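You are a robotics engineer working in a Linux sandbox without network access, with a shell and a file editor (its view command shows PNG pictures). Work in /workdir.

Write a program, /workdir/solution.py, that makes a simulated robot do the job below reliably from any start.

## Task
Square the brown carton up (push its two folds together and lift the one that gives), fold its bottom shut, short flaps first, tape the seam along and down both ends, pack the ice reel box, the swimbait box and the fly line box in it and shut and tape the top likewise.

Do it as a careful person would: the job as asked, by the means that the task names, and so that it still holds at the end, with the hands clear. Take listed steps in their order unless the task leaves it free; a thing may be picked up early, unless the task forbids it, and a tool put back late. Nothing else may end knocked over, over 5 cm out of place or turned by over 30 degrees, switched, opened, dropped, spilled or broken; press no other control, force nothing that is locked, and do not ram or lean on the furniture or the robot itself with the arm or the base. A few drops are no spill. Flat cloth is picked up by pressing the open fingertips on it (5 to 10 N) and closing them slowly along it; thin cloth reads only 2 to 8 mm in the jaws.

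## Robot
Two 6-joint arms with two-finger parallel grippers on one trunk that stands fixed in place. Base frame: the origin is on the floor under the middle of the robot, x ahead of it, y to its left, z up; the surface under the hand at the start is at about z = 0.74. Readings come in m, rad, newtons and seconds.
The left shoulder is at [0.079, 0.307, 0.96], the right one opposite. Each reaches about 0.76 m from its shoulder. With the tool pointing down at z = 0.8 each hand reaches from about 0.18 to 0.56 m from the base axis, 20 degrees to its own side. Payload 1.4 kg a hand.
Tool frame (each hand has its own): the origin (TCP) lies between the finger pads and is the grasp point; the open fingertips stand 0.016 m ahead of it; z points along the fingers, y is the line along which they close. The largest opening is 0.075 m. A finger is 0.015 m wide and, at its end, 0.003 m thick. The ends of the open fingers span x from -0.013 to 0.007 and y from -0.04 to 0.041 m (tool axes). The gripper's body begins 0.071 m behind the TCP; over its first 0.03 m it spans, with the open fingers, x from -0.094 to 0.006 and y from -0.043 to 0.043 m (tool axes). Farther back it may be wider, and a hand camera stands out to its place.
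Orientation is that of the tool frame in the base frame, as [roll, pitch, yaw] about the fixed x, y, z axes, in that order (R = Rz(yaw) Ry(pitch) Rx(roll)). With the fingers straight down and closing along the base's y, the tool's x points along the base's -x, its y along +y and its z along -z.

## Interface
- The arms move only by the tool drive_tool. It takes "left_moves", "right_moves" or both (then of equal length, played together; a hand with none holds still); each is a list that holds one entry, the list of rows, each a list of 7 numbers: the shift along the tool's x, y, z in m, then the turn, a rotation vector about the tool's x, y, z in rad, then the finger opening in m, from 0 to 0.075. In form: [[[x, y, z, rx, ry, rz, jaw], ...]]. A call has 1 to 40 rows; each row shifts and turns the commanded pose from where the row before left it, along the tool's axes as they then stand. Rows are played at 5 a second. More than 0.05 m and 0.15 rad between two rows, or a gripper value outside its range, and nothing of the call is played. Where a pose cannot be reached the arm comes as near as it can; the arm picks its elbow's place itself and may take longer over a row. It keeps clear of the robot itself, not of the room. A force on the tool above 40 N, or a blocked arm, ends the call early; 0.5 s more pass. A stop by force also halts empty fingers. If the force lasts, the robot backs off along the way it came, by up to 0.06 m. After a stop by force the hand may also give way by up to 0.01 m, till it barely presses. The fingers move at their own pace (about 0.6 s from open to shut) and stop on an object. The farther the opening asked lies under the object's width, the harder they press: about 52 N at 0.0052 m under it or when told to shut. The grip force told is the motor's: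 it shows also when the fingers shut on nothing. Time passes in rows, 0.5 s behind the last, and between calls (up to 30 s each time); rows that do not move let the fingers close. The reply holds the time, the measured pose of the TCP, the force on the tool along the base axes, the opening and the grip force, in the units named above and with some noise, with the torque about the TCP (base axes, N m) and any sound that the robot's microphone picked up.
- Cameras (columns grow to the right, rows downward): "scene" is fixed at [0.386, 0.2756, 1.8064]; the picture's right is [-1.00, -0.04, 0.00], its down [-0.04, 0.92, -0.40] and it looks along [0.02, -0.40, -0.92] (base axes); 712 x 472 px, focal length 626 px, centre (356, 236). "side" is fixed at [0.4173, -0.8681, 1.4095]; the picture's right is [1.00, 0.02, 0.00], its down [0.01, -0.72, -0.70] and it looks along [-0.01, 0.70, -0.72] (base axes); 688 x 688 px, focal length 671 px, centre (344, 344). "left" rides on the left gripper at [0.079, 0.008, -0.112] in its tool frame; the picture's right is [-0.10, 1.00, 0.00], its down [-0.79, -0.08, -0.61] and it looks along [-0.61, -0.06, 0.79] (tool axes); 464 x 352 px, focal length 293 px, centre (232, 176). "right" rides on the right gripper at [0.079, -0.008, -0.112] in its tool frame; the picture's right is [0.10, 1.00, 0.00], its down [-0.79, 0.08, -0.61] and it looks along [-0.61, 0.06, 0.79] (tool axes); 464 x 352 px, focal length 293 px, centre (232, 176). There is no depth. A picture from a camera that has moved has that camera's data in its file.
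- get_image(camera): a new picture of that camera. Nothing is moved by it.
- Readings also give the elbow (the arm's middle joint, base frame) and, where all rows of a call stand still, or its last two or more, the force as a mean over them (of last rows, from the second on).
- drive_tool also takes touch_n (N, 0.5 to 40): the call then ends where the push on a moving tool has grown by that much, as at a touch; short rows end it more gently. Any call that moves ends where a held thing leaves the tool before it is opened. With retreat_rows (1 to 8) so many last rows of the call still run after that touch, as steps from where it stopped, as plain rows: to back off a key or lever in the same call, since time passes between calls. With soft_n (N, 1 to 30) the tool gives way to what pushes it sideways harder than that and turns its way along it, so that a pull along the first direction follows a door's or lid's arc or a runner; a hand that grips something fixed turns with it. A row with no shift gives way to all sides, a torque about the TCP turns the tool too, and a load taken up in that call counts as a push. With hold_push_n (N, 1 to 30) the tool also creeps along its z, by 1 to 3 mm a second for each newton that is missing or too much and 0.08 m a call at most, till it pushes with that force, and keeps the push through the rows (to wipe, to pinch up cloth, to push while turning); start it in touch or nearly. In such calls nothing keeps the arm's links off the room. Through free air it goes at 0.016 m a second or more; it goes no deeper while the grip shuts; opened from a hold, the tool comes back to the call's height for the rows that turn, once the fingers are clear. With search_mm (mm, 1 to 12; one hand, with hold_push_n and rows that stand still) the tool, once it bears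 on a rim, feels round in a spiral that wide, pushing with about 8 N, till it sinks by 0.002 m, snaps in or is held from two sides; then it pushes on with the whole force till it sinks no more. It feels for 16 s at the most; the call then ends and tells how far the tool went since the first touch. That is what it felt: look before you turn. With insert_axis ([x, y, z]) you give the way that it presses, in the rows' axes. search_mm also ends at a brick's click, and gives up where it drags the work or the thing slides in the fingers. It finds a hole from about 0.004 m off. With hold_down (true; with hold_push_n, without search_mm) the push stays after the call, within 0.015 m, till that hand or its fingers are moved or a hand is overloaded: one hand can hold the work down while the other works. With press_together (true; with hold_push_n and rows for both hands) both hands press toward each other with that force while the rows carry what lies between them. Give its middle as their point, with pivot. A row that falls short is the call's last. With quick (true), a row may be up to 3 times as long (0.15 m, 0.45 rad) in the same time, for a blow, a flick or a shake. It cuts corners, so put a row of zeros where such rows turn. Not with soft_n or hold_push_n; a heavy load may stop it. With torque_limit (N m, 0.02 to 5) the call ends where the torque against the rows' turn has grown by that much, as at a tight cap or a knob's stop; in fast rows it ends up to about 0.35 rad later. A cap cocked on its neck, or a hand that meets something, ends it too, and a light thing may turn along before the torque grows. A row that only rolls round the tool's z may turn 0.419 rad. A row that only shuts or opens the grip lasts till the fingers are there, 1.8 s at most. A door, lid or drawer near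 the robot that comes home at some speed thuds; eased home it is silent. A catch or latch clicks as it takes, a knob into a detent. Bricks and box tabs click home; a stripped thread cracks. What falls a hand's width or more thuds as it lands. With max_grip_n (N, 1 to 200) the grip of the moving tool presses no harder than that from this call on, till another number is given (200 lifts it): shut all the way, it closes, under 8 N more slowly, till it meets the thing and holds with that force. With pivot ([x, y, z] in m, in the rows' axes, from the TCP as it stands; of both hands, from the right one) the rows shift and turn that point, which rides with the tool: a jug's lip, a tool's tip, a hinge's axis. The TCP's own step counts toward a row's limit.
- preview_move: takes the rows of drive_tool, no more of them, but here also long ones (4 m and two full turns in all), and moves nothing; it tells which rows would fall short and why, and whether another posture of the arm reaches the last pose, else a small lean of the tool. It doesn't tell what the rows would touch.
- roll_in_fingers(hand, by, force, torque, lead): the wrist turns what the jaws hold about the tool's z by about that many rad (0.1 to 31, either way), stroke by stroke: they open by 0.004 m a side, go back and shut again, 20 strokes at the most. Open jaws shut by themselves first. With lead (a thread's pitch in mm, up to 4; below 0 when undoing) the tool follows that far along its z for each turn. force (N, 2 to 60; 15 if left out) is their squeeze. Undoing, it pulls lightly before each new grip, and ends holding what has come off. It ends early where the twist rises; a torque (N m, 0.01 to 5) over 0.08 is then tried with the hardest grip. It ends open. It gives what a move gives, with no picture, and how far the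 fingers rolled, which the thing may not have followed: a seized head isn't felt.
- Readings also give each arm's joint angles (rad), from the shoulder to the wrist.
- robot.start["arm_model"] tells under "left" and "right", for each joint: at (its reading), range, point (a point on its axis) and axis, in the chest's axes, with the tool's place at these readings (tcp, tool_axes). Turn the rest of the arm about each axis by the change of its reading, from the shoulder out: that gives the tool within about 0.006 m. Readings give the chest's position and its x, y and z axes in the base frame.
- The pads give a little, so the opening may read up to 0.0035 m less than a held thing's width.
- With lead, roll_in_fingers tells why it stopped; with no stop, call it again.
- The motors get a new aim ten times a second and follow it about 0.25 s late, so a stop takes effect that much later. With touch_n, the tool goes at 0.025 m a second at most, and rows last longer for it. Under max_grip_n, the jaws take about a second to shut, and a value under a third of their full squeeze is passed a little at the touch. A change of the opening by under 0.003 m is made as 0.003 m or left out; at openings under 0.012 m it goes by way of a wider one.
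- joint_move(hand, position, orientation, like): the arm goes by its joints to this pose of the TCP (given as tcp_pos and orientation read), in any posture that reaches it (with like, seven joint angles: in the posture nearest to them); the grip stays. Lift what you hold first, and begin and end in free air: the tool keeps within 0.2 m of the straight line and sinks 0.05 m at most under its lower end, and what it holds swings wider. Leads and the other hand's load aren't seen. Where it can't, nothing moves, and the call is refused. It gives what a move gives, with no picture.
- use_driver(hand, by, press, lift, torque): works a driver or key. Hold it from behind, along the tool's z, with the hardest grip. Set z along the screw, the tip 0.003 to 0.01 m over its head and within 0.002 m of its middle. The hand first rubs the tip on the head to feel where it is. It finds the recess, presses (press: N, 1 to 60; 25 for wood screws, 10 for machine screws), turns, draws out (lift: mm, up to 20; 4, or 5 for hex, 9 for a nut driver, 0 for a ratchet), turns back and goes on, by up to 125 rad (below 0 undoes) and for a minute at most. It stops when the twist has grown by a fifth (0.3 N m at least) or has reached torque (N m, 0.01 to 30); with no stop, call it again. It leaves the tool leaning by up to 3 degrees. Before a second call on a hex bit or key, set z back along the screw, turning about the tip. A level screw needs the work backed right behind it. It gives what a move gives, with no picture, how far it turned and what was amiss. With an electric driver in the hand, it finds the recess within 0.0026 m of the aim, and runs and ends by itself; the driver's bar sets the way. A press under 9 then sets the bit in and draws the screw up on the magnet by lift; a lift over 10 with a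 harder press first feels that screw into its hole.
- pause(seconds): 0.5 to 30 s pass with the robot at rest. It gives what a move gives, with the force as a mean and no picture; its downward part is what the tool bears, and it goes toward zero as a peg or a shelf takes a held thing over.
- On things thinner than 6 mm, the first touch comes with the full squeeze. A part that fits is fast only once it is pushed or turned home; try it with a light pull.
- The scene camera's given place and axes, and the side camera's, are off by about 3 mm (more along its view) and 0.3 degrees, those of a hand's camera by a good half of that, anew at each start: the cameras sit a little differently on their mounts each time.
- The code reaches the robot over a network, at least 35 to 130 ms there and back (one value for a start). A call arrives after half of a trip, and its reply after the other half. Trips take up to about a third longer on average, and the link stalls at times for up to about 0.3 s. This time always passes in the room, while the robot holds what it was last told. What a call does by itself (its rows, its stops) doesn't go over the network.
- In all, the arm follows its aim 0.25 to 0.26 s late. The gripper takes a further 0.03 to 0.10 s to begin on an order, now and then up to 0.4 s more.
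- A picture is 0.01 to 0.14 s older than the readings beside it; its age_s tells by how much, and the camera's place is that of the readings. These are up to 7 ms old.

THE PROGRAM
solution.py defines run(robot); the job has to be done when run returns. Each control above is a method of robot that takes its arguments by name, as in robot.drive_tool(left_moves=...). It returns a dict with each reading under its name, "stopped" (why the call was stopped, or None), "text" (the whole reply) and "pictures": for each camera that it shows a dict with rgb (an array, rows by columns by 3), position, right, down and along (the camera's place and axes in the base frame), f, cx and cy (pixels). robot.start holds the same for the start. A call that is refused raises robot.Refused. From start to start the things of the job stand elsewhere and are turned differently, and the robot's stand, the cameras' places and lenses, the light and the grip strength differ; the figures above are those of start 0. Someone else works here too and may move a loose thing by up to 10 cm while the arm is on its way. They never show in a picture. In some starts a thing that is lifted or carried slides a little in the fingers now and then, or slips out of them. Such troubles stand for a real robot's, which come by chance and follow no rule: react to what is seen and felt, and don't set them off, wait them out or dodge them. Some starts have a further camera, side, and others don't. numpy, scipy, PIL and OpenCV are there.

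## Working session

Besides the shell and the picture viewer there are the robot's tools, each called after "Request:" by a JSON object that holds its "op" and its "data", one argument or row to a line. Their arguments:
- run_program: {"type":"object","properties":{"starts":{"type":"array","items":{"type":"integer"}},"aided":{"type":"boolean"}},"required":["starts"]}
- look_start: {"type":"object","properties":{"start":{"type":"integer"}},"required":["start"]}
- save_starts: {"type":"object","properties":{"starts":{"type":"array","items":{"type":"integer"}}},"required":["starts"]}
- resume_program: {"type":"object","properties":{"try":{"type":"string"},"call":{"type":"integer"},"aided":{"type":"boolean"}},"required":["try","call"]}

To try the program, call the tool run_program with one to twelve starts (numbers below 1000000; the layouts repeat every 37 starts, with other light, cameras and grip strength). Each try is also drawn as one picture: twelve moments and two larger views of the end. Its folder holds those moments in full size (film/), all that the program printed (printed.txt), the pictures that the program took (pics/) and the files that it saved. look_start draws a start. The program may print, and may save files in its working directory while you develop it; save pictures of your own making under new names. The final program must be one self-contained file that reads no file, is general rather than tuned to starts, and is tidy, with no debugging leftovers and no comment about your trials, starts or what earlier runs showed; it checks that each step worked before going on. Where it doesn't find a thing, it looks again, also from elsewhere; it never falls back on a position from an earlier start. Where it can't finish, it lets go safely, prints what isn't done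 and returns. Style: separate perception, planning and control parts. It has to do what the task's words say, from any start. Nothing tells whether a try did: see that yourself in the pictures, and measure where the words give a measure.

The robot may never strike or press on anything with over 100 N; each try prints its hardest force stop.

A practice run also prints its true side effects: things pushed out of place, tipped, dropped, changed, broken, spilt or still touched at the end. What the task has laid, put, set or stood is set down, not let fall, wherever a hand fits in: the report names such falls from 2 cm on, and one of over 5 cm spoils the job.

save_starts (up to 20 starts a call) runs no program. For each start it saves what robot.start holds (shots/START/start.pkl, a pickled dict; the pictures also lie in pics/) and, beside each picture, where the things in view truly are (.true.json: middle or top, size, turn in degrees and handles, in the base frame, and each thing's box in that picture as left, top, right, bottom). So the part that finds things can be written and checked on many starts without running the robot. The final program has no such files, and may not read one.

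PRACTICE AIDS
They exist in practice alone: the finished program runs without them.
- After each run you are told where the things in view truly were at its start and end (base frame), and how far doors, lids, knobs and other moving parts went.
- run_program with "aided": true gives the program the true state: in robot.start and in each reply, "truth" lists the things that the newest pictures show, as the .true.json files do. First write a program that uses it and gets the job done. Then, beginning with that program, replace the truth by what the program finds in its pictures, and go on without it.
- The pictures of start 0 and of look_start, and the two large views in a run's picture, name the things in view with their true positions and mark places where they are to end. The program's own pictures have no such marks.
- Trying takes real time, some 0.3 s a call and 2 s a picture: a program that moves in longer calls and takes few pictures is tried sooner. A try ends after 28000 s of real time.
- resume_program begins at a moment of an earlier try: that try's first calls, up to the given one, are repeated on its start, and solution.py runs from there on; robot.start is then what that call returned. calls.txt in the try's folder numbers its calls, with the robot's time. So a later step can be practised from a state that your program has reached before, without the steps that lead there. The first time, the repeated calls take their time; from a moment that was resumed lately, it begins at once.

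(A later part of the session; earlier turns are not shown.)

```bash
cd /workdir && cat src/42_plan_looks.py src/45_plan_carry.py src/46_plan_items.py src/49_plan_places.py; cat dev/wrap.py; cat dev/mk.sh dev/log.sh dev/st8.py dev/st11.py dev/plan.py
```

```text
# ----------------------------------------------------------------------------------------------
# Planning: where to look from, and where to wait
# ----------------------------------------------------------------------------------------------

@functools.cache
def postures(hand):
    """Many roomy postures of an arm over the table, as joint angles and tool poses."""
    random = np.random.default_rng(0)
    joints = random.uniform(JOINT_LOW + 0.2, JOINT_HIGH - 0.2, (200000, 6))
    joints[:, 0] = SIDE[hand] * random.uniform(-1.3, 0.7, len(joints))
    tools = arm_forward(hand, joints)[0]
    x, _, z = tools[:, :3, 3].T
    keep = (x > 0.2) & (z > 0.8) & (z < 1.15) & (tools[:, 2, 2] < 0.2)
    keep &= np.abs(arm_posture(hand, tools)[0] - joints).max(axis=-1) < 0.01
    joints, tools = joints[keep], tools[keep]
    keep = own_room(arm_balls(hand, tools, OPEN)) > 0.04
    return joints[keep], tools[keep]


def stride(first, second):
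    """How far apart two postures are, by the joint that takes longest."""
    return np.abs((first - second) * (1, 1, 1, 0.6, 0.5, 0.4)).max(axis=-1)


def plan_look(scene, hand, mount, now, other_arm, points, unlike=(), facing=None, distance=0.33):
    """A tool pose from which the hand's camera sees the points: near to the present one and unlike earlier ones.

    Where the points lie on a face, facing is its normal.
    """
    joints, tools = postures(hand)
    cameras = tools @ mount
    across, down, depth = np.moveaxis(apply(inverse(cameras), points), -1, 0)
    seen = (depth > 0.14) & (np.abs(across) < 0.7 * depth) & (down > -0.54 * depth) & (down < 0.2 * depth)
    score = seen.mean(axis=1) - 2 * np.abs(depth.mean(axis=1) - distance)
    score -= 0.15 * stride(joints, arm_posture(hand, now)[0])
    if len(unlike):
        earlier = arm_posture(hand, np.array(unlike))[0]
        score += 0.5 * np.minimum(np.linalg.norm(joints[:, None] - earlier, axis=-1).min(axis=1), 1.6)
    if facing is not None:
        score += 1.5 * np.minimum(unit(cameras[:, :3, 3] - points.mean(axis=0)) @ facing, 0.75)
    order = np.argsort(-score)[:1500]
    balls = arm_balls(hand, tools[order], OPEN)
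    order = order[(clearance(balls, scene.blocks() + [TABLE_BLOCK]) > 0.04) & (apart(balls, other_arm) > 0.25)][:80]
    if not len(order):
        raise Mishap("the arms find no way to take a look")
    hidden = [np.any([block.hides(eye, points) for block in TRUNK + scene.blocks()
                      if block.distance(points).max() > 0.005], axis=0).mean() for eye in cameras[order, :3, 3]]
    return tools[order[np.argmax(score[order] - hidden)]]


def plan_rest(hand, eyes):
    """A pose to wait in, drawn back to the side, that hides little of the work from these fixed cameras."""
    yaw, out, height = grid(SIDE[hand] * np.arange(0.2, 1.3, 0.2), vec(0.2, 0.25), vec(0.96, 1.04, 1.12))
    outward = swung(X, Y, yaw)
    tools = pose(ARM_BASE[hand] * (1, 1, 0) + out[:, None] * outward + height[:, None] * Z,
                 tool_axes(swung(-Z, outward, 3 * (height - 0.9)), -outward))
    balls = arm_balls(hand, tools, OPEN)[:, PALM.start:]
    score = np.minimum(reach_margin(hand, tools), 0.3) + 5 * np.minimum(own_room(arm_balls(hand, tools, OPEN)), 0.04)
    points = np.column_stack(grid(np.linspace(0.25, 0.55, 5), np.linspace(-0.35, 0.15, 7), (0.76, 0.9)))
    for eye in eyes:
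        rays, toward = unit(points - eye), balls[..., :3] - eye
        misses = np.sqrt(dot(toward, toward)[..., None] - np.maximum(toward @ rays.T, 0) ** 2) - balls[..., 3:]
        score -= (misses.min(axis=1) < 0).mean(axis=1) + (np.linalg.norm(toward, axis=-1).min(axis=1) < 0.2)
    return tools[np.argmax(score - 0.05 * np.abs(np.abs(yaw) - 0.6))]


def plan_withdrawal(scene, hand, tool, opening, other_arm, load=None):
    """A short straight way out from wherever a hand has stopped."""
    back = -tool[:3, 2]
    home = unit((ARM_BASE[hand] + 0.2 * X - tool[:3, 3]) * (1, 1, 0))
    ways = unit(np.array([back, back + Z, Z + 0.01 * back, Z + home, back + home + Z, back + home, Z - home]))
    ends = shifted(tool, np.vstack([length * ways for length in (0.09, 0.06, 0.03)]))
    blocks = [block for thing in scene.things.values() for block in thing.blocks()] + TRUNK + [TABLE_BLOCK]
    rooms = [np.minimum(clearance(balls, blocks), spacing(balls, other_arm) - 0.03)
             for balls in (arm_balls(hand, shifted(tool, share * (ends[:, :3, 3] - tool[:3, 3])), opening, load)
                           for share in (0.25, 0.5, 1))]
    score = np.minimum(rooms, 0.05).sum(axis=0) + np.minimum(reach_margin(hand, ends) - LEAST, 0)
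    return ends[np.argmax(score)]


# ----------------------------------------------------------------------------------------------
# Planning: moving and turning the squared carton
# ----------------------------------------------------------------------------------------------

def carry_way(thing, goal, lift, count=9):
    """Poses from where a thing is to a goal, a little over the table all the way."""
    return shifted(thing.resting(between(thing.frame, goal, np.linspace(0, 1, count))), lift * Z)


def way_room(scene, carton, way):
    """How far the carton stays from other things and from the robot's body."""
    hull = at(carton, pose()).hull()
    points = apply(way, hull.rim(0, 0.04)).reshape(-1, 3)
    return clearance(with_radii(points, np.zeros(len(points))), scene.blocks(CARTON) + TRUNK)


def plan_pinch(scene, goals, lift):
    """A hand, its grip on an upper flap, where it comes from, and the carton's way to one of the goals.

    The first goals are preferred.
    """
    carton = scene.carton
    all_grips, all_hovers, fits = pinches(carton)
    blocks, plans = scene.blocks(CARTON) + [TABLE_BLOCK], []
    for hand in HANDS:
        first = worth(hand, carton.frame @ np.array([all_hovers, all_grips]), PINCH_OPENING, blocks, score=fits)
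        keep = np.argsort(-first)[:min(np.sum(first > LEAST), 400)]
        grips, hovers = all_grips[keep], all_hovers[keep]
        for rank, goal in enumerate(goals if len(keep) else ()):
            way = carry_way(carton, goal, lift)
            room = way_room(scene, carton, way) - min(way_room(scene, carton, way[:1]) - 0.01, 0)
            frames = np.concatenate([carton.frame[None], way[::2], goal[None]])
            tools = np.concatenate([[carton.frame @ hovers], way[::2, None] @ grips, [goal @ hovers]])
            score = worth(hand, tools[1:], 0.01, blocks, score=np.minimum(first[keep], PER_METRE * room))
            for frame, moment in zip(frames, tools):
                good = score > 0
                links = arm_balls(hand, moment[good], 0)[:, LINKS]
                score[good] = np.minimum(score[good], PER_METRE * clearance(links, [at(carton, frame).hull()]) - 0.1)
            k = score.argmax()
            plans.append((score[k] - 0.002 * rank, hand, grips[k], hovers[k], np.concatenate([way, goal[None]])))
    return plans[best(vec(0, *[plan[0] for plan in plans]), "move the carton") - 1]


def palms(end):
    """Tool poses in the carton's frame that set both open fingertips on an end wall; and the point that touches."""
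    round_about, slant, camera = grid(np.arange(0, 360, 10) * DEG, np.arange(15, 66, 10) * DEG, vec(-1, 1))
    leaning = swung(Y, Z, round_about)
    points = np.where(camera[:, None] > 0, TIP_TOE, TIP_HEEL)
    axes = tool_axes(-swung(end, leaning, slant), -camera[:, None] * leaning)
    return placed(points, axes, end * (INSIDE[0] / 2 + BOARD)), points


def plan_squeeze(scene, goals, force=6):
    """Strokes in which both hands take the carton between them by its end walls and carry it to one of the goals."""
    carton, plans = scene.carton, []
    blocks = scene.blocks(CARTON) + [TABLE_BLOCK]
    ends = {hand: X * SIDE[hand] * np.sign(carton.frame[1, 0]) for hand in HANDS}
    grips, points, first = {}, {}, {}
    for hand, end in ends.items():
        tools, touching = palms(end)
        score = worth(hand, [carton.frame @ shifted(tools, 0.025 * end)], OPEN, blocks + [carton.hull()])
        body = moved_balls(tools, PALM_BALLS)
        keep = (score > LEAST) & (clearance(body, [at(carton, pose()).hull()]) > 0.008)
        grips[hand], points[hand], first[hand] = tools[keep], touching[keep], score[keep]
    for rank, goal in enumerate(goals if all(map(len, grips.values())) else ()):
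        way = np.concatenate([carton.frame[None], carry_way(carton, goal, 0.02), goal[None]])
        room = PER_METRE * way_room(scene, carton, way[2:])
        tools = {hand: np.concatenate([way[1::2, None] @ shifted(grips[hand], -0.008 * end),
                                       [goal @ shifted(grips[hand], 0.025 * end)]]) for hand, end in ends.items()}
        scores = {hand: worth(hand, tools[hand], OPEN, blocks, score=np.minimum(first[hand], room)) for hand in HANDS}
        plans.append((min(score.max() for score in scores.values()) - 0.002 * rank, way,
                      {hand: scores[hand].argmax() for hand in HANDS}))
    score, way, picks = plans[best(vec(0, *[plan[0] for plan in plans]), "turn the carton over") - 1]
    way = np.concatenate([way[:1], way[:1], way, way[-1:], way[-1:]])
    off, firm = np.zeros((len(way), 1)), np.ones((len(way), 1))
    off[[0, -1]], firm[[0, 1, -2, -1]] = 0.025, 0
    return [Stroke(hand, way @ shifted(grips[hand][picks[hand]], off * end), -force * firm * (way[:, :3, :3] @ end),
                   points[hand][picks[hand]], score) for hand, end in ends.items()], way[-1]


# ----------------------------------------------------------------------------------------------
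# Planning: picking boxes up, setting them aside and packing them
# ----------------------------------------------------------------------------------------------

HOVER = 0.055
FLOOR = -0.045
WORK_AREA = Block(pose((0.36, -0.18, TABLE)), (0.44, 0.66, 0.2))
# The ends of the carton stay free, so that the short flaps can be creased deep into it.
PACKING = {"ice reel box": upright(vec(0, 0.031, FLOOR), 0),
           "fly line box": upright(vec(0, -0.032, FLOOR), 0),
           "swimbait box": upright(vec(0, 0, FLOOR + 0.039), SHUT)}


def width_in(box, grip):
    return 2 * np.abs(grip[:3, 1]) @ box.solids[0].half


def box_grips(box):
    """Tool poses in a box's frame that take it by two upright faces, and how much speaks against each."""
    half, up = box.solids[0].half, np.rint(box.frame[2, :3])
    tilt, camera, along = grid(np.arange(-60, 61, 5) * DEG, vec(-1, 1), vec(-0.6, -0.3, 0, 0.3, 0.6))
    grips, costs = [], []
    for closing in np.eye(3):
        if closing @ up == 0 and closing @ half < 0.03:
            length = cross(up, closing)
            axes = tool_axes(swung(-up, length, tilt), camera[:, None] * swung(length, up, tilt))
            spots = along[:, None] * length * half + (np.abs(up) @ half - 0.023) * up
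            grips.append(placed(TIP, axes, spots))
            costs.append(0.12 * np.abs(along) + 0.03 * np.abs(tilt))
    return np.concatenate(grips), np.concatenate(costs)


def picks(scene, name, hand):
    """The grips with which a hand can take a box where it lies, and their worth."""
    box = scene.things[name]
    grips, costs = box_grips(box)
    tools = box.frame @ grips
    score = worth(hand, [tools, shifted(tools, HOVER * Z)], OPEN, scene.blocks(name), slack=0.004)
    palms = arm_balls(hand, tools, OPEN)[:, PALM]
    score = np.minimum(score, PER_METRE * clearance(palms, [TABLE_BLOCK] + box.blocks()))
    keep = (score > LEAST) & (clearance(arm_balls(hand, tools, OPEN), [TABLE_BLOCK]) > 0.002)
    return grips[keep], score[keep], costs[keep]


def parking_spots(scene, name, keep_free):
    """Poses for a box in easy reach of the left hand, away from other things and from some blocks."""
    box = scene.things[name]
    frames = scattered(box.frame, spots_in((0.24, 0.56), (0.1, 0.45), 0.025), np.arange(0, 360, 30) * DEG)
    rim = apply(frames, box.solids[0].rim(0, 0.03))
    points = with_radii(rim, np.zeros(rim.shape[1]))
    room = np.min([clearance(points, scene.blocks(name)) - 0.03, clearance(points, keep_free),
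                   scene.inland(rim).min(axis=1) - 0.015], axis=0)
    reach = np.linalg.norm(frames[:, :2, 3] - ARM_BASE["left"][:2], axis=1)
    score = 2 * np.minimum(room, 0.02) - np.maximum(np.abs(reach - 0.33) - 0.07, 0) - 0.15 * gap(frames, box.frame)[0]
    order = np.argsort(-score)
    return frames[order[room[order] > 0][:72]]


def plan_transfer(scene, name, goals):
    """A hand, its grip on a box and one of the goals, for a move across the table."""
    plans = []
    for hand in HANDS:
        grips, first, costs = picks(scene, name, hand)
        for rank, goal in enumerate(goals if len(grips) else ()):
            tools = goal @ grips
            score = worth(hand, [tools, shifted(tools, HOVER * Z)], OPEN, scene.blocks(name), score=first)
            rating = np.where(score > LEAST, 1 + np.minimum(score, 0.25) - costs - 0.0005 * rank, 0)
            plans.append((rating.max(), hand, grips[rating.argmax()], goal))
    return plans[best(vec(0, *[plan[0] for plan in plans]), "move the " + name) - 1][1:]


def plan_pull(scene, name):
    """A stroke that presses on a box which is out of a good grip's reach, and draws it nearer."""
    box = scene.things[name]
    top = box.frame[:3, 3] * (1, 1, 2) - TABLE * Z
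    hand = max(HANDS, key=lambda h: SIDE[h] * (top[1] + 0.12))
    axes = attitudes(range(0, 61, 10), 20)
    home = heading(ARM_BASE[hand] - top)
    ways = [0.12 * swung(X, Y, home + turn * DEG) for turn in (0, -20, 20, -40, 40, -60, 60)]
    rim = apply(box.frame, box.solids[0].rim(0, 0.03))
    rooms = [clearance(with_radii((rim + vec(0.3, 0.6, 1)[:, None, None] * way).reshape(-1, 3), np.zeros(3 * len(rim))),
                       scene.blocks(name)) for way in ways]
    spots = top + np.linspace(0, 1, 4)[:, None] * ways[np.argmax(np.minimum(rooms, 0.02))]
    tools = [placed(TIP, axes, spot) for spot in (spots[0] + 0.03 * Z, spots[0], spots[-1])]
    score = worth(hand, tools, 0, scene.blocks(name) + [TABLE_BLOCK]) - 0.2 * np.abs(axes[:, 2, 1])
    return pressed_along(hand, axes[best(score, "reach the " + name)], spots, 4)


def packing_way(carton, box, lean, half_turn):
    """The box's poses from over the carton down to its place; it leans so that the hand keeps off the wall."""
    spot = PACKING[box.name]
    attitude = rot(-heading(box.frame[:3, :3] @ longest_level_axis(box)) * Z) @ box.frame[:3, :3]
    axes = rot(lean * np.sign(spot[1, 3]) * X) @ spot[:3, :3] @ rot(half_turn * np.pi * Z) @ attitude
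    goal = pose(spot[:3, 3] - (box.corners() @ axes.T)[:, 2].min() * Z, axes)
    over = crease(Y)[2] + FLAP + 0.015 - spot[2, 3]
    return carton.frame @ shifted(goal, np.array([over * Z - 0.5 * spot[1, 3] * Y, 0.055 * Z, 0 * Z]))


def longest_level_axis(box):
    return X if abs(box.frame[2, 0]) < 0.7 else Y


def plan_packing(scene, name):
    """A hand, its grip on a box, and the box's way down into the carton."""
    carton, box, plans = scene.carton, scene.things[name], []
< truncated lines 266-327 >
... turn away from the robot, on its way to standing open end up."""
    carton = scene.carton
    places = around(TURNING_PLACE, 0.04, 10 * DEG)
    if carton.frame[2, 2] < -0.7:
        return plan_squeeze(scene, free_places(scene, carton, places, rot(SHUT * X))[:60:4])
    return plan_squeeze(scene, np.concatenate([packing_places(scene)[:40:8], free_places(scene, carton, places)[:60:4]]))


def squaring_worths(scene, places):
    """How good these places are for squaring the carton: in reach, on the table and clear of the other things."""
    room, support = flat_room(scene, places)
    return np.min([Squaring(places, FLAT).worth(scene.blocks(CARTON)), 20 * room, 10 * support + 0.1], axis=0)


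def stand_up_worth(scene, place):
    try:
        return plan_stand_up(scene.having(Carton(0, frame=lying(place, SHUT))))[0]
    except Mishap:
        return 0


def plan_squaring_place(scene):
    """Where to square the carton, so that it is also handy for standing it up; and the worth of that place."""
    places = around(SQUARING_PLACE, 0.06, 8 * DEG)
    score = squaring_worths(scene, places)
    distance, angle = gap(places, SQUARING_PLACE)
    plans = []
    for index in np.argsort(distance + 0.15 * angle - np.minimum(score, 0.22))[:12]:
        plans.append((places[index], min(score[index], stand_up_worth(scene, places[index]) + 0.02)))
        if plans[-1][1] > 0.2:
            break
    return max(plans, key=lambda plan: plan[1])



# ======================= development wrapper (not part of the program) =======================
import pickle, sys, types, glob, time, traceback, os, builtins
np.set_printoptions(precision=3, suppress=True, linewidth=220)
class Dev:
    truth = {}; fresh = (); calls = 0; clock = 0; log = None; job = None; nview = 0
def dlog(*a):
    print(f'[{Dev.calls} {Dev.clock:.0f}s]', *a, file=Dev.log, flush=True)
class Spy:
    def __init__(s, robot):
        s.robot = robot; s.start = robot.start; s.Refused = robot.Refused; s.note(robot.start)
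        if NO_SIDE and 'side' in s.start.get('pictures', {}):
            s.start = dict(s.start); s.start['pictures'] = {k: v for k, v in s.start['pictures'].items() if k != 'side'}
    def note(s, r):
        Dev.clock = r.get('clock', Dev.clock)
        for t in r.get('truth') or []:
            n = t['name'].replace('red ', ''); o = Dev.truth.get(n)
            if o and (n in ITEMS or n == GUN) and n not in [v[0] for v in (Dev.job.rig.held.values() if Dev.job else ())] and (np.linalg.norm(np.subtract(t['centre'], o['centre'])) > .004 or abs(t['yaw'] - o['yaw']) > 3):
                dlog('   MOVED', n, o['centre'], o['yaw'], '->', t['centre'], t['yaw'], t['tilt'])
        for t in r.get('truth') or []: Dev.truth[t['name'].replace('brown carton ', '').replace('red ', '')] = t
        Dev.fresh = [t['name'].replace('brown carton ', '').replace('red ', '') for t in r.get('truth') or []]
    def __getattr__(s, name):
        def call(**kw):
            r = getattr(s.robot, name)(**kw); Dev.calls += 1; s.note(r)
            if name != 'get_image':
                ex = [l for l in r['text'].split('\n') if l and not l.startswith(('left_', 'right_', 'clock', 'chest', 'left joints', 'right joints', 'stops so far'))]
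                if ex: dlog('   !', ex)
            return r
        return call
def state():
    T = Dev.truth
    if 'brown carton' not in T: return ''
    g = lambda n: (f"{T[n]['now']:.0f}" + ('' if n in Dev.fresh else '?')) if n in T else '-'
    c = T['brown carton']
    return f"w{g('right wall')} b " + ' '.join(g(n + ' bottom flap') for n in ('left', 'right', 'front', 'back')) + ' t ' + ' '.join(g(n + ' top flap') for n in ('left', 'right', 'front', 'back')) + f" @{c['centre'][0]:.3f},{c['centre'][1]:.3f},{c['centre'][2]:.3f} y{c['yaw']:.0f} t{c['tilt']:.0f}"
def xyy(f): return f"({f[0,3]:.3f},{f[1,3]:.3f},{f[2,3]:.3f},{heading(f[:3,0])/DEG:.0f})"
def error(thing):
    T = Dev.truth
    if thing.name not in T: return 'no truth'
    t = T[thing.name]; stale = '' if thing.name in Dev.fresh else '(stale)'
    if thing.name == CARTON:
        mine = [thing.blocks()[k].frame[:3, 3] for k in (6, 9)]
        e = min((m - t['centre'] for m in mine), key=np.linalg.norm)
        ax = np.array(T['front bottom flap']['axis']) if 'front bottom flap' in T else swung(X, Y, t['yaw'] * DEG)
        return f"err{(1000*e).round(1)} {wrap(heading(thing.frame[:3,0])-heading(ax),np.pi)/DEG:+.1f}d lean{thing.lean/DEG:.1f} up{(thing.upper/DEG).round()} {stale} {state()}"
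    return f"err{(1000*(thing.frame[:3,3]-t['centre'])).round(1)} {wrap(heading(thing.frame[:3,0])-t['yaw']*DEG,2*np.pi if thing.name==GUN else np.pi)/DEG:+.1f}d tilt{t['tilt']} {stale}"
def caller(skip=('follow', 'play', 'f', 'travel', 'look', 'rest', 'make_way')):
    f = sys._getframe(2); names = []
    while f and f.f_code.co_name in skip: names.append(f.f_code.co_name); f = f.f_back
    return f'{f.f_code.co_name}:{f.f_lineno}' + ('>travel' if 'travel' in names else '')
def patch(cls, name, after):
    old = getattr(cls, name)
    def f(s, *a, **k):
        r = old(s, *a, **k); after(s, r, *a, **k); return r
    setattr(cls, name, f)
def true_blocks():
    out = {}
    for n, t in Dev.truth.items():
        if 'pivot' in t:
            c, a = np.array(t['centre']), unit(np.array(t['axis'], float)); o = c - t['pivot']; o = unit(o - a * (o @ a))
            short = n.split()[0] in ('left', 'right')
            size = (FLAP, (0.143 if short else 0.213), BOARD) if 'flap' in n else ((0.15, 0.0934, BOARD) if short else (0.22, 0.101, BOARD))
            out[''.join(w[0] for w in n.split()) + ('' if n in Dev.fresh else '?')] = Block(pose(c, np.column_stack([o, a, cross(o, a)])), size)
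        elif n in ITEMS and t['tilt'] < 10: out[n[:3]] = Block(upright(vec(*t['centre']), t['yaw'] * DEG), ITEMS[n][1])
        elif n == GUN and t['tilt'] < 10:
            for k, b in enumerate(moved(upright(vec(*t['centre']), t['yaw'] * DEG), tape_gun().solids)): out[f'gun{min(k,2)}' + "'" * (k - 2)] = b
    out['table'] = TABLE_BLOCK
    return out
def contacts(rig, h, near=.003):
    balls = rig.balls(h); o = ''
    for n, b in true_blocks().items():
        if h in rig.held and n[:3] in rig.held[h][0]: continue
        d = b.distance(balls[:, :3]) - balls[:, 3]
        for g, sl in (('f', FINGERS), ('P', PALM), ('L', LINKS), ('H', slice(59, None))):
            if len(d[sl]) and d[sl].min() < near: k = d[sl].argmin(); o += f" {g}{k % 15 if g == 'f' else k}:{n}{1000*d[sl].min():+.0f}"
    return o
def after_follow(s, r, paths, *a, **k):
    o = caller()
    for h in paths:
        d = inverse(s.sent[h]) @ read_pose(s.reading, h)
        o += f" | {h[0]}{s.at(h)[:3,3]} e{(1000*(read_pose(s.reading,h)[:3,3]-s.sent[h][:3,3])).round()} {np.linalg.norm(rotvec_of(d))/DEG:.1f}d F{s.force(h).round()} g{1000*s.gap(h):.0f}{contacts(s, h)}"
        if h in s.held and s.held[h][0] in Dev.fresh:
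            n, g = s.held[h]; f = s.at(h) @ inverse(g); o += f" held{(1000 * (np.array(Dev.truth[n]['centre']) - f[:3, 3]) @ s.at(h)[:3, :3]).round()}"
    dlog(o, '' if 'travel' in o else state())
patch(Rig, 'follow', after_follow)
_follow = Rig.follow
def f(s, paths, *a, **k):
    who = caller().split(':')[0]; n = len(next(iter(paths.values())))
    if who not in SPLIT.split(',') or n < 4 or 'travel' in caller(): return _follow(s, paths, *a, **k)
    for i in range(0, n, 2): r = _follow(s, {h: p[i:i + 2] for h, p in paths.items()}, *a, **k)
    return r
Rig.follow = f
patch(Rig, 'set_fingers', lambda s, r, h, *a, **k: dlog('fingers', h, f"{1000*s.gap(h):.1f}mm {s.reading[h+'_gripper_force']}N"))
patch(Rig, 'pause', lambda s, r, *a: dlog('pause', a, state()))
patch(Lookout, 'locate', lambda s, r, name, views, *a: dlog('LOC', name, xyy(r.frame), [v.camera[:2] for v in views], error(r)))
patch(Lookout, 'search', lambda s, r, thing, *a: dlog('FOUND', r.name, xyy(r.frame), error(r)))
patch(Lookout, 'inspect_flaps', lambda s, r, *a: dlog('FLAPS', xyy(s.scene.carton.frame), error(s.scene.carton)))
patch(Calibration, 'fit', lambda s, r, *a: dlog('CAL', r.hits, r.shown, (s.values[:12] / DEG).round(1), error(r.thing)))
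_view_init = View.__init__
def view_init(s, camera, picture, calibration, arms):
    _view_init(s, camera, picture, calibration, arms)
    s.recipe = (int(np.asarray(picture['rgb'], np.int64).sum()), {k: v for k, v in picture.items() if k != 'rgb'}, [np.float32(a) for a in arms])
View.__init__ = view_init
def keep(kind, *what):
    with open('fits.pkl', 'ab') as h: Dump(h).dump((Dev.calls, kind, dict(Dev.truth), *what))
_refined = refined
def refined(views, thing, *a):
    fit = _refined(views, thing, *a)
    if sys._getframe(1).f_code.co_name in ('glance', '<genexpr>', 'inspect_flaps') and sys._getframe(2).f_code.co_name != 'find':
        dlog('   fit', thing.name, fit.hits, fit.shown, f'{fit.share:.2f}'); keep('refined', views, thing, a, fit.thing)
    return fit
_find = find
def find(views, thing, *a):
    fit = _find(views, thing, *a); dlog('   find', thing.name, fit.hits, fit.shown, f'{fit.share:.2f}', len(views)); keep('find', views, thing, a, fit.thing); return fit
class Dump(pickle.Pickler):
    def persistent_id(s, o):
        if isinstance(o, Spy): return 'robot'
        if isinstance(o, View): return ('view', o.camera, o.frame, *o.recipe)
        if isinstance(o, (type, types.FunctionType)) and globals().get(o.__name__) is o: return o.__name__
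    def reducer_override(s, o):
        if globals().get(type(o).__name__) is type(o) and hasattr(o, '__dict__') and type(o).__module__ == Dev.__module__: return (object.__new__, (type(o),), o.__dict__)
        return NotImplemented
def dump(o, f):
    with open(f, 'wb') as h: Dump(h).dump(o)
    np.savetxt(f[:-3] + 'key', state_key(o[0].rig.reading))
def state_key(r): return vec(r['clock'] / 1000, *r['left_tcp_pos'], *r['right_tcp_pos'], *r['left_joint angles'], *r['right_joint angles'])
def undump(f, robot=None):
    class U(pickle.Unpickler):
        def persistent_load(s, p): return robot if p == 'robot' else globals()[p]
    return U(open(f, 'rb')).load()
def run(robot):
    Dev.log = open('log.txt', 'w'); spy = Spy(robot); first = 0; t0 = time.time()
    if robot.start['clock'] > 0:
        f = os.environ.get('STATE') or RESUME
        if not f.endswith('pkl'):
            f = min(glob.glob('/workdir/runs/*/state_*.key'), key=lambda p: np.abs(np.loadtxt(p) - state_key(robot.start)).sum())[:-3] + 'pkl'
            print('state', f[14:], np.abs(np.loadtxt(f[:-3] + 'key') - state_key(robot.start)).sum().round(3))
        job, first, Dev.calls, Dev.truth = undump(f, spy); job.rig.reading = robot.start if 'left_tcp_pos' in robot.start else job.rig.reading
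        Dev.fresh = ()
    else: job = Job(spy)
    Dev.job = job
    for k, (name, step) in enumerate(job.steps()):
        if k < first: continue
        if k >= STOP_BEFORE: break
        job.rig.pause(0.5); dump((job, k, Dev.calls, Dev.truth), f'state_{k}.pkl'); dlog('=====', k, name, f'real={time.time()-t0:.0f}')
        try: step()
        except Exception:
            traceback.print_exc(file=Dev.log); print('FAILED', k, name, traceback.format_exc()[-150:]); return
    job.rig.pause(0.5); dump((job, k + (k < STOP_BEFORE), Dev.calls, Dev.truth), f'state_{k + (k < STOP_BEFORE)}.pkl')
    print(f'end call {Dev.calls} t={Dev.clock:.0f} real={time.time()-t0:.0f}', state())
_print = builtins.print
def print(*a, **k):
    _print(*a, **k)
    if 'file' not in k and Dev.log: _print('PRINT', *a, file=Dev.log, flush=True)
def revive(robot, f):
    """For experiments at any call: the job of an earlier state, with the hands where they are now."""
    Dev.log = open('log.txt', 'w'); spy = Spy(robot)
    job, _, _, truth = undump('/workdir/runs/' + f, spy); Dev.truth = {**truth, **Dev.truth}; Dev.job = job; rig = job.rig
    rig.reading = robot.start if 'left_tcp_pos' in robot.start else spy.pause(seconds=.5)
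    rig.sent = {h: read_pose(rig.reading, h) for h in HANDS}
    rig.openings = {h: 0 if rig.reading[h + '_gripper_force'] > 2 else min(rig.gap(h), OPEN) for h in HANDS}
    return job
#!/bin/bash
# mk.sh [KEY=value ...] : development build.  RESUME=runs/x/state_k.pkl STOP=n NO_SIDE=1 KEEP=1 EXTRA=file
cd /workdir; RESUME=; STOP=99; NO_SIDE=0; KEEP=0; EXTRA=; SPLIT=; for a in "$@"; do eval "$a"; done
{ cat src/*.py; echo "RESUME='/workdir/$RESUME';STOP_BEFORE=$STOP;NO_SIDE=$NO_SIDE;KEEP_VIEWS=$KEEP;SPLIT='$SPLIT'"; cat dev/wrap.py $EXTRA; } > solution.py; python3 -c "import ast;ast.parse(open('solution.py').read())"
#!/bin/bash
# log.sh RUN [from-step] [pattern] : the log without travels and fits
f=$(ls -d /workdir/runs/$1*)/log.txt
grep -vE '>travel|   fit |LOC (tape|ice|fly|swim)' $f | awk -v k="===== ${2:-}" 'index($0,k){p=1} p' | grep -E "${3:-.}" | sed -E 's/ +/ /g; s/\[ /[/g; s/ \]/]/g; s/([0-9])\.( |\])/\1\2/g; s/brown carton/C/; s/0\.([0-9]{3})/.\1/g; s/-0( |\])/0\1/g'"; s/'//g" | cut -c1-${W:-230}
exec(open('/workdir/dev/plan.py').read())
for x,y,psi in [(.425,-.19,-45),(.41,-.20,-40)]:
  for top in (0,1):
    o=f'{x} {y} {psi} top{top}'
    for i,up in enumerate([(0,0,0,0),(89,0,0,0),(89,89,0,0),(89,89,48,0)]):
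        s=base(.6);s.put(standing(x,y,psi,top,up));t=time.time() if i==0 else t
        try:
            r=plan_fold(s,i);k=r.strokes[0];c=inverse(s.carton.frame)@k.tools[1]
            o+=f' | {k.hand[0]} {k.worth:.2f} z{c[:3,2].round(1)} F{(k.forces[[1,7,-1]]@s.carton.frame[:3,:3])[:,[i//2,2]].round().astype(int).tolist()}'.replace(', ',',')
        except Mishap: o+=' | ---'
    print(o,f'{time.time()-t:.1f}')
exec(open('/workdir/solution.py').read())
job=undump('/workdir/runs/050_start7/state_7.pkl')[0]; rig=job.rig; s=job.scene
T=Taping(s); g=s.things[GUN].frame; rig.held['right']=GUN,T.grip
room=rig.room('right',.022)
for a,b in [(shifted(g@T.grip,.03*Z),T.stroke('start').tools[0]),(T.stroke('cut').tools[-1],shifted(g@T.grip,.03*Z))]:
    t=time.time();p=np.array(free_path('right',a,b,room)); J=arm_posture('right',p)[0]
    d,an=gap(p[:-1],p[1:]);print(len(p),d.sum(),an.sum(),time.time()-t)
    for j,f,r in list(zip(J,p,room(p)))[::len(p)//12]+[(J[-1],p[-1],room(p[-1]))]: print((j/DEG).round(),f[:3,3].round(3),(f@inverse(T.grip))[:3,3].round(2),round(r,3))
import sys,glob,time,pickle,json
sys.path[:0]=['/workdir/dev']
exec(''.join(open(f).read() for f in sorted(glob.glob('/workdir/src/[1-4]*.py'))))
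np.set_printoptions(precision=3,suppress=True,linewidth=200)
from layouts import truth
LEAF=pickle.load(open('/workdir/dev/leaf.pkl','rb'))
def edges(near,left=.38): return np.array([[-1,0,near],[0,1,-left],[1,0,-1.],[0,-1,-.8]])
def xyy(f): return f"({f[0,3]:.3f},{f[1,3]:.3f},{heading(f[:3,0])/DEG:.0f})"
def standing(x,y,psi,top=0,upper=(0,0,0,0)):
    c=Carton(0,vec(*upper)*DEG,[SHUT*top]*4);c.frame=c.resting(upright(vec(x,y,0),psi*DEG));return c
def base(leaf=.56,near=.2):
    s=Scene();s.table=edges(near);s.put(at(leaflet(),upright(vec(leaf,-.15,TABLE),0)));return s
```

```bash
cd /workdir && sed -n 100,120p src/46_plan_items.py; sed -n 1,56p src/49_plan_places.py; ls runs | tail -12; dev/log.sh 050 "7 " | head -90
```

```text
    return X if abs(box.frame[2, 0]) < 0.7 else Y


def plan_packing(scene, name):
    """A hand, its grip on a box, and the box's way down into the carton."""
    carton, box, plans = scene.carton, scene.things[name], []
    blocks = scene.blocks(CARTON, *ITEMS) + carton.blocks()
    for hand in HANDS:
        grips, first, costs = picks(scene, name, hand)
        leans = vec(5, 8, 11) * DEG if PACKING[name][1, 3] else [0]
        for lean, half_turn in itertools.product(leans if len(grips) else (), (0, 1)):
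            way = packing_way(carton, box, lean, half_turn)
            tools = np.concatenate([way, [between(way[0], way[1], 0.5)]])[:, None] @ grips
            score = worth(hand, tools, width_in(box, grips[0]) + 0.006, blocks, slack=0.004, score=first)
            rating = np.where(score > LEAST, 1 + np.minimum(score, 0.25) - 0.3 * costs - 0.3 * lean, 0)
            plans.append((rating.max(), hand, grips[rating.argmax()], way))
    return plans[best(vec(0, *[plan[0] for plan in plans]), "pack the " + name) - 1]


# ----------------------------------------------------------------------------------------------
# Planning: the places on the table at which both arms can do each part of the work
# ----------------------------------------------------------------------------------------------

SQUARING_PLACE = upright(vec(0.41, -0.06, TABLE), -105 * DEG)
TAPING_PLACE = upright(vec(0.425, -0.19, TABLE), -45 * DEG)
TURNING_PLACE = upright(vec(0.39, -0.05, TABLE), -90 * DEG)
PACKING_PLACE = upright(vec(0.33, 0.05, TABLE), -60 * DEG)


def around(place, shift, turn):
    """Places near one, the nearest first."""
    steps = np.linspace(-1, 1, 9)
    x, y, yaw = grid(shift * steps, shift * steps, turn * steps[::2])
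    order = np.argsort(np.hypot(x, y) + 0.15 * np.abs(yaw), kind="stable")
    return shifted(place @ upright(vec(0, 0, 0), yaw), np.column_stack([x, y, 0 * x]))[order]


def free_places(scene, carton, places, attitude=np.eye(3), room=0.025):
    """The carton's poses at those places where it has the table under it and keeps clear of other things."""
    frames = carton.resting(places @ pose(axes=attitude))
    rim = apply(frames, at(carton, pose()).hull().rim(0, 0.03))
    free = clearance(with_radii(rim, np.zeros(rim.shape[1])), scene.blocks(CARTON) + TRUNK) > room
    return frames[free & (scene.inland(rim).min(axis=1) > -0.015)]


def either_way(frames):
    """Each pose and its half turn about the vertical."""
    return np.array([frame @ upright(vec(0, 0, 0), turn) for frame in frames for turn in (0, np.pi)])


def taping_places(scene):
    return free_places(scene.without(*ITEMS), Carton(0), around(TAPING_PLACE, 0.06, 10 * DEG))


def packing_places(scene):
    return free_places(scene, Carton(0, lower=[SHUT] * 4), around(PACKING_PLACE, 0.08, 30 * DEG), room=0.012)


def plan_stand_up(scene):
    """The pinch that stands a lying carton on its far end, at the taping place if it can."""
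    places = taping_places(scene)
    nearby = free_places(scene, Carton(0), around(shifted(TAPING_PLACE, (-0.04, 0.05, 0)), 0.04, 40 * DEG))
    goals = either_way(np.concatenate([places[:1], places[3:20:8], nearby[::40]]))
    return plan_pinch(scene, [scene.carton.resting(goal) for goal in goals], 0.02)


def plan_roll(scene):
    """The squeeze that rolls the carton a quarter turn away from the robot, on its way to standing open end up."""
    carton = scene.carton
    places = around(TURNING_PLACE, 0.04, 10 * DEG)
    if carton.frame[2, 2] < -0.7:
        return plan_squeeze(scene, free_places(scene, carton, places, rot(SHUT * X))[:60:4])
    return plan_squeeze(scene, np.concatenate([packing_places(scene)[:40:8], free_places(scene, carton, places)[:60:4]]))


044_start5
044_start7
045_start0
045_start5
045_start7
046_start7
047_start7
048_start7
049_start7
050_start7
051_start7
052_start7
[302 540s] ===== 7 taping the bottom real=119
[307 550s] take_gun:2388 | r[.327 -.618 .762] e[0 0 1] 0.3d F[-1 1 0] g55 w87 b 90 90 35 43 t 0 0 2 1 @.461,-.147,.866 y141 t90
[308 552s] fingers right 21.8mm 56.2N
[309 554s] take_gun:2394 | r[.327 -.619 .791] e[-8 1 -8] 2.8d F[0 0 -5] g22 held[-4 1 0] w87 b 90 90 35 43 t 0 0 2 1 @.461,-.147,.866 y141 t90
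[316 576s] find C 208 310 0.67 3
[316 576s] LOC C (.410,-.202,.867,-39) [sc, si, le] err[0.4 1.9 1] +0.8d lean-3.5 up[86 29 35 46] w87? b 90 90 35 43 t 0 0 2? 1 @.461,-.147,.866 y141 t90
[317 579s] tape:2440 | l[.354 -.158 .976] e[0 -1 5] 1.0d F[0 0 3] g75 f1:bbf+2 w87? b 90 90 44 43 t 0 0 2? 1 @.460,-.147,.866 y141 t90
[318 581s] tape:2440 | l[.353 -.157 .959] e[6 -11 24] 6.3d F[0 0 6] g60 f1:bbf-2 w87? b 90 90 57 57 t 0 0 2? 1 @.458,-.149,.866 y141 t90
[319 583s] tape:2440 | l[.349 -.155 .934] e[10 -21 37] 10.1d F[0 0 9] g40 f1:bbf-2 f1:fbf-1 w87? b 90 90 83 82 t 0 0 2? 1 @.457,-.149,.866 y141 t90
[320 585s] tape:2440 | l[.351 -.155 0.92] e[24 -41 67] 18.2d F[0 0 18] g30 f4:bbf-4 f1:rbf-4 f4:fbf-4 w87? b 90 90 90 90 t 0 0 2? 1 @.457,-.149,.866 y141 t90
[323 585s] LOC C (.408,-.205,.867,-38) [sc, si, le] err[1.3 2 1] +0.7d lean-3.7 up[90 90 90 90] w88 b 90 90 90 90 t 0 0 2? 1 @.457,-.149,.866 y141 t90
[324 595s] ! [heard: rip, rip]
[325 600s] ! [heard: rip, rip, rip]
[325 600s] tape:2443 | r[.435 -.219 1.115] e[10 -1 17] 6.1d F[2 -1 6] g22 H19:bbf-4 H18:fbf-5 H18:lbf-1 held[-3 0 -5] w87 b 90 90 90 90 t 0 0 2? 1 @.456,-.143,.866 y143 t90
[326 602s] tape:2444 | l[.348 -0.16 .976] e[-2 0 -5] 0.7d F[0 0 -1] g30 w87 b 90 90 90 90 t 0 0 2? 1 @.456,-.143,.866 y143 t90
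[329 616s] ! [heard: rip, rip, rip, rip]
[330 618s] tape:2446 | r[.206 -.037 1.051] e[-4 2 -8] 2.1d F[0 0 -3] g22 H21:bbf+3 H21:rbf+3 held[-4 3 -3] w87 b 90 90 90 90 t -0? 0 2? 1 @.456,-.143,.866 y143 t90
[332 625s] tape:2448 | l[.432 -.166 .918] e[-5 -17 46] 10.2d F[0 1 18] g0 f4:fbf-6 w87 b 90 90 90 90 t 0 0 2? 1 @.455,-.144,.866 y143 t90
[333 629s] ! [heard: rip, rip]
[333 629s] tape:2449 | r[.219 -.051 1.006] e[-9 18 -5] 9.1d F[-5 4 -3] g22 H17:rw-13 H17:rbf+1 held[-6 5 -4] w87 b 90 90 90 90 t 0 0 2? 1 @.455,-.144,.866 y143 t90
[334 634s] ! [heard: snap]
[334 634s] tape:2450 | r[.234 -.058 1.052] e[-5 -1 -12] 2.6d F[0 0 -5] g22 held[-2 5 -4] w87 b 90 90 90 90 t 0 0 2? 1 @.456,-.144,.866 y143 t90
[335 636s] tape:2451 | l[.433 -.168 .959] e[-4 -4 -5] 0.8d F[0 0 -2] g0 f1:fbf-2 w87 b 90 90 90 90 t 0 0 2? 1 @.456,-.148,.896 y143 t87
[338 651s] ! [heard: thud, stopped in row 6 (right hand): the held thing left the tool; the commanded pose is now the measured one]
PRINT trying again: stopped in row 6 (right hand): the held thing left the tool; the commanded pose is now the measured one
[341 655s] find C 240 276 0.87 2
[341 655s] LOC C (.437,-.105,.867,-22) [sc, si] err[1.3 3.4 1] -0.3d lean-3.3 up[90 90 90 90] w87? b 90? 90? 90? 90? t 0? -0? 2? 1? @.468,-.039,.866 y158 t90
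[341 655s] find tape gun 67 69 0.97 2
[341 655s] find ice reel box 6 28 0.21 2
PRINT trying again: the arms find no way to move the carton
[342 659s] withdraw:2009 | r[.096 -.541 1.107] e[-2 1 -1] 0.7d F[-1 2 -1] g0 w87? b 90? 90? 90? 90? t 0? -0? 2? 1? @.468,-.039,.866 y158 t90
[345 664s] LOC C (.437,-.105,.867,-22) [sc, si] err[1.3 3.3 1] -0.3d lean-3.3 up[90 90 90 90] w87? b 90? 90? 90? 90? t 0? -0? 2? 1? @.468,-.039,.866 y158 t90
[345 664s] find ice reel box 6 27 0.22 2
PRINT trying again: the arms find no way to move the carton
[346 668s] withdraw:2009 | r[.091 -.542 1.106] e[-2 0 -1] 0.6d F[0 2 -2] g0 w87? b 90? 90? 90? 90? t 0? -0? 2? 1? @.468,-.039,.866 y158 t90
[349 673s] LOC C (.437,-.105,.867,-22) [sc, si] err[1.3 3.4 1] -0.3d lean-3.3 up[90 90 90 90] w87? b 90? 90? 90? 90? t 0? -0? 2? 1? @.468,-.039,.866 y158 t90
[349 673s] find ice reel box 6 29 0.21 2
PRINT trying again: the arms find no way to move the carton
[350 676s] withdraw:2009 | r[.094 -.541 1.106] e[-2 0 -1] 0.8d F[1 0 0] g0 w87? b 90? 90? 90? 90? t 0? -0? 2? 1? @.468,-.039,.866 y158 t90
[353 681s] LOC C (.437,-.105,.867,-22) [sc, si] err[1.3 3.3 1] -0.3d lean-3.3 up[90 90 90 90] w87? b 90? 90? 90? 90? t 0? -0? 2? 1? @.468,-.039,.866 y158 t90
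[353 681s] find ice reel box 6 29 0.21 2
PRINT trying again: the arms find no way to move the carton
[354 684s] withdraw:2009 | r[.092 -.541 1.106] e[-2 0 0] 0.8d F[1 1 -1] g0 w87? b 90? 90? 90? 90? t 0? -0? 2? 1? @.468,-.039,.866 y158 t90
[357 689s] LOC C (.437,-.105,.867,-22) [sc, si] err[1.3 3.4 1] -0.4d lean-3.3 up[90 90 90 90] w87? b 90? 90? 90? 90? t 0? -0? 2? 1? @.468,-.039,.866 y158 t90
[357 689s] find ice reel box 5 27 0.19 2
PRINT trying again: too many attempts have failed
[358 692s] withdraw:2009 | r[.093 -.542 1.108] e[-2 1 -1] 0.9d F[-1 1 -2] g0 w87? b 90? 90? 90? 90? t 0? -0? 2? 1? @.468,-.039,.866 y158 t90
[361 697s] LOC C (.437,-.105,.867,-22) [sc, si] err[1.3 3.3 1] -0.3d lean-3.3 up[90 90 90 90] w87? b 90? 90? 90? 90? t 0? -0? 2? 1? @.468,-.039,.866 y158 t90
[361 697s] find ice reel box 6 29 0.21 2
PRINT trying again: the arms find no way to move the carton
[362 700s] withdraw:2009 | r[.094 -0.54 1.106] e[-1 2 -3] 1.1d F[0 2 -2] g0 w87? b 90? 90? 90? 90? t 0? -0? 2? 1? @.468,-.039,.866 y158 t90
[365 705s] LOC C (.437,-.105,.867,-22) [sc, si] err[1.4 3.3 1] -0.3d lean-3.3 up[90 90 90 90] w87? b 90? 90? 90? 90? t 0? -0? 2? 1? @.468,-.039,.866 y158 t90
[365 705s] find ice reel box 6 29 0.21 2
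PRINT trying again: the arms find no way to move the carton
[366 708s] withdraw:2009 | r[.094 -0.54 1.104] e[-2 -1 -2] 0.8d F[0 0 -1] g0 w87? b 90? 90? 90? 90? t 0? -0? 2? 1? @.468,-.039,.866 y158 t90
[369 713s] LOC C (.437,-.105,.867,-22) [sc, si] err[1.3 3.4 1] -0.3d lean-3.3 up[90 90 90 90] w87? b 90? 90? 90? 90? t 0? -0? 2? 1? @.468,-.039,.866 y158 t90
[369 713s] find ice reel box 6 29 0.21 2
PRINT trying again: the arms find no way to move the carton
[370 716s] withdraw:2009 | r[.093 -.541 1.105] e[-2 1 -1] 0.5d F[0 2 -1] g0 w87? b 90? 90? 90? 90? t 0? -0? 2? 1? @.468,-.039,.866 y158 t90
[373 722s] LOC C (.437,-.105,.867,-22) [sc, si] err[1.3 3.3 1] -0.3d lean-3.3 up[90 90 90 90] w87? b 90? 90? 90? 90? t 0? -0? 2? 1? @.468,-.039,.866 y158 t90
[373 722s] find ice reel box 6 29 0.21 2
PRINT trying again: the arms find no way to move the carton
[374 725s] withdraw:2009 | r[.094 -.541 1.105] e[-2 0 -2] 0.8d F[0 0 0] g0 w87? b 90? 90? 90? 90? t 0? -0? 2? 1? @.468,-.039,.866 y158 t90
[377 730s] LOC C (.437,-.105,.867,-22) [sc, si] err[1.3 3.3 1] -0.3d lean-3.3 up[90 90 90 90] w87? b 90? 90? 90? 90? t 0? -0? 2? 1? @.468,-.039,.866 y158 t90
[377 730s] find ice reel box 6 29 0.21 2
PRINT trying again: too many attempts have failed
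[378 732s] withdraw:2009 | r[.092 -0.54 1.107] e[-1 0 1] 0.7d F[1 1 -1] g0 w87? b 90? 90? 90? 90? t 0? -0? 2? 1? @.468,-.039,.866 y158 t90
[381 737s] LOC C (.437,-.105,.867,-22) [sc, si] err[1.3 3.4 1] -0.3d lean-3.3 up[90 90 90 90] w87? b 90? 90? 90? 90? t 0? -0? 2? 1? @.468,-.039,.866 y158 t90
[381 737s] find ice reel box 6 29 0.21 2
PRINT trying again: the arms find no way to move the carton
[382 741s] withdraw:2009 | r[.093 -.541 1.108] e[-2 1 -2] 0.8d F[0 1 -1] g0 w87? b 90? 90? 90? 90? t 0? -0? 2? 1? @.468,-.039,.866 y158 t90
[385 746s] LOC C (.437,-.105,.867,-22) [sc, si] err[1.3 3.3 1] -0.3d lean-3.3 up[90 90 90 90] w87? b 90? 90? 90? 90? t 0? -0? 2? 1? @.468,-.039,.866 y158 t90
[385 746s] find ice reel box 6 27 0.22 2
PRINT trying again: the arms find no way to move the carton
[386 749s] withdraw:2009 | r[.095 -.543 1.104] e[-2 -1 0] 0.9d F[0 1 -1] g0 w87? b 90? 90? 90? 90? t 0? -0? 2? 1? @.468,-.039,.866 y158 t90
[389 754s] LOC C (.437,-.105,.867,-22) [sc, si] err[1.3 3.4 1] -0.3d lean-3.3 up[90 90 90 90] w87? b 90? 90? 90? 90? t 0? -0? 2? 1? @.468,-.039,.866 y158 t90
[389 754s] find ice reel box 5 27 0.19 2
PRINT trying again: the arms find no way to move the carton
[390 757s] withdraw:2009 | r[.092 -0.54 1.107] e[-4 0 0] 0.7d F[0 2 -2] g0 w87? b 90? 90? 90? 90? t 0? -0? 2? 1? @.468,-.039,.866 y158 t90
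[393 762s] LOC C (.437,-.105,.867,-22) [sc, si] err[1.3 3.4 1] -0.3d lean-3.3 up[90 90 90 90] w87? b 90? 90? 90? 90? t 0? -0? 2? 1? @.468,-.039,.866 y158 t90
[393 762s] find ice reel box 6 29 0.21 2
PRINT trying again: the arms find no way to move the carton
[394 766s] withdraw:2009 | r[.091 -.541 1.107] e[0 -2 -1] 0.8d F[0 1 -1] g0 w87? b 90? 90? 90? 90? t 0? -0? 2? 1? @.468,-.039,.866 y158 t90
[397 770s] LOC C (.437,-.105,.867,-22) [sc, si] err[1.3 3.3 1] -0.4d lean-3.3 up[90 90 90 90] w87? b 90? 90? 90? 90? t 0? -0? 2? 1? @.468,-.039,.866 y158 t90
[397 770s] find ice reel box 6 29 0.21 2
PRINT trying again: too many attempts have failed
[398 773s] withdraw:2009 | r[.096 -.543 1.106] e[-2 0 -1] 0.9d F[0 2 -1] g0 w87? b 90? 90? 90? 90? t 0? -0? 2? 1? @.468,-.039,.866 y158 t90
[401 778s] LOC C (.437,-.105,.867,-22) [sc, si] err[1.3 3.4 1] -0.3d lean-3.3 up[90 90 90 90] w87? b 90? 90? 90? 90? t 0? -0? 2? 1? @.468,-.039,.866 y158 t90
[401 778s] find ice reel box 6 29 0.21 2
Traceback (most recent call last):
```

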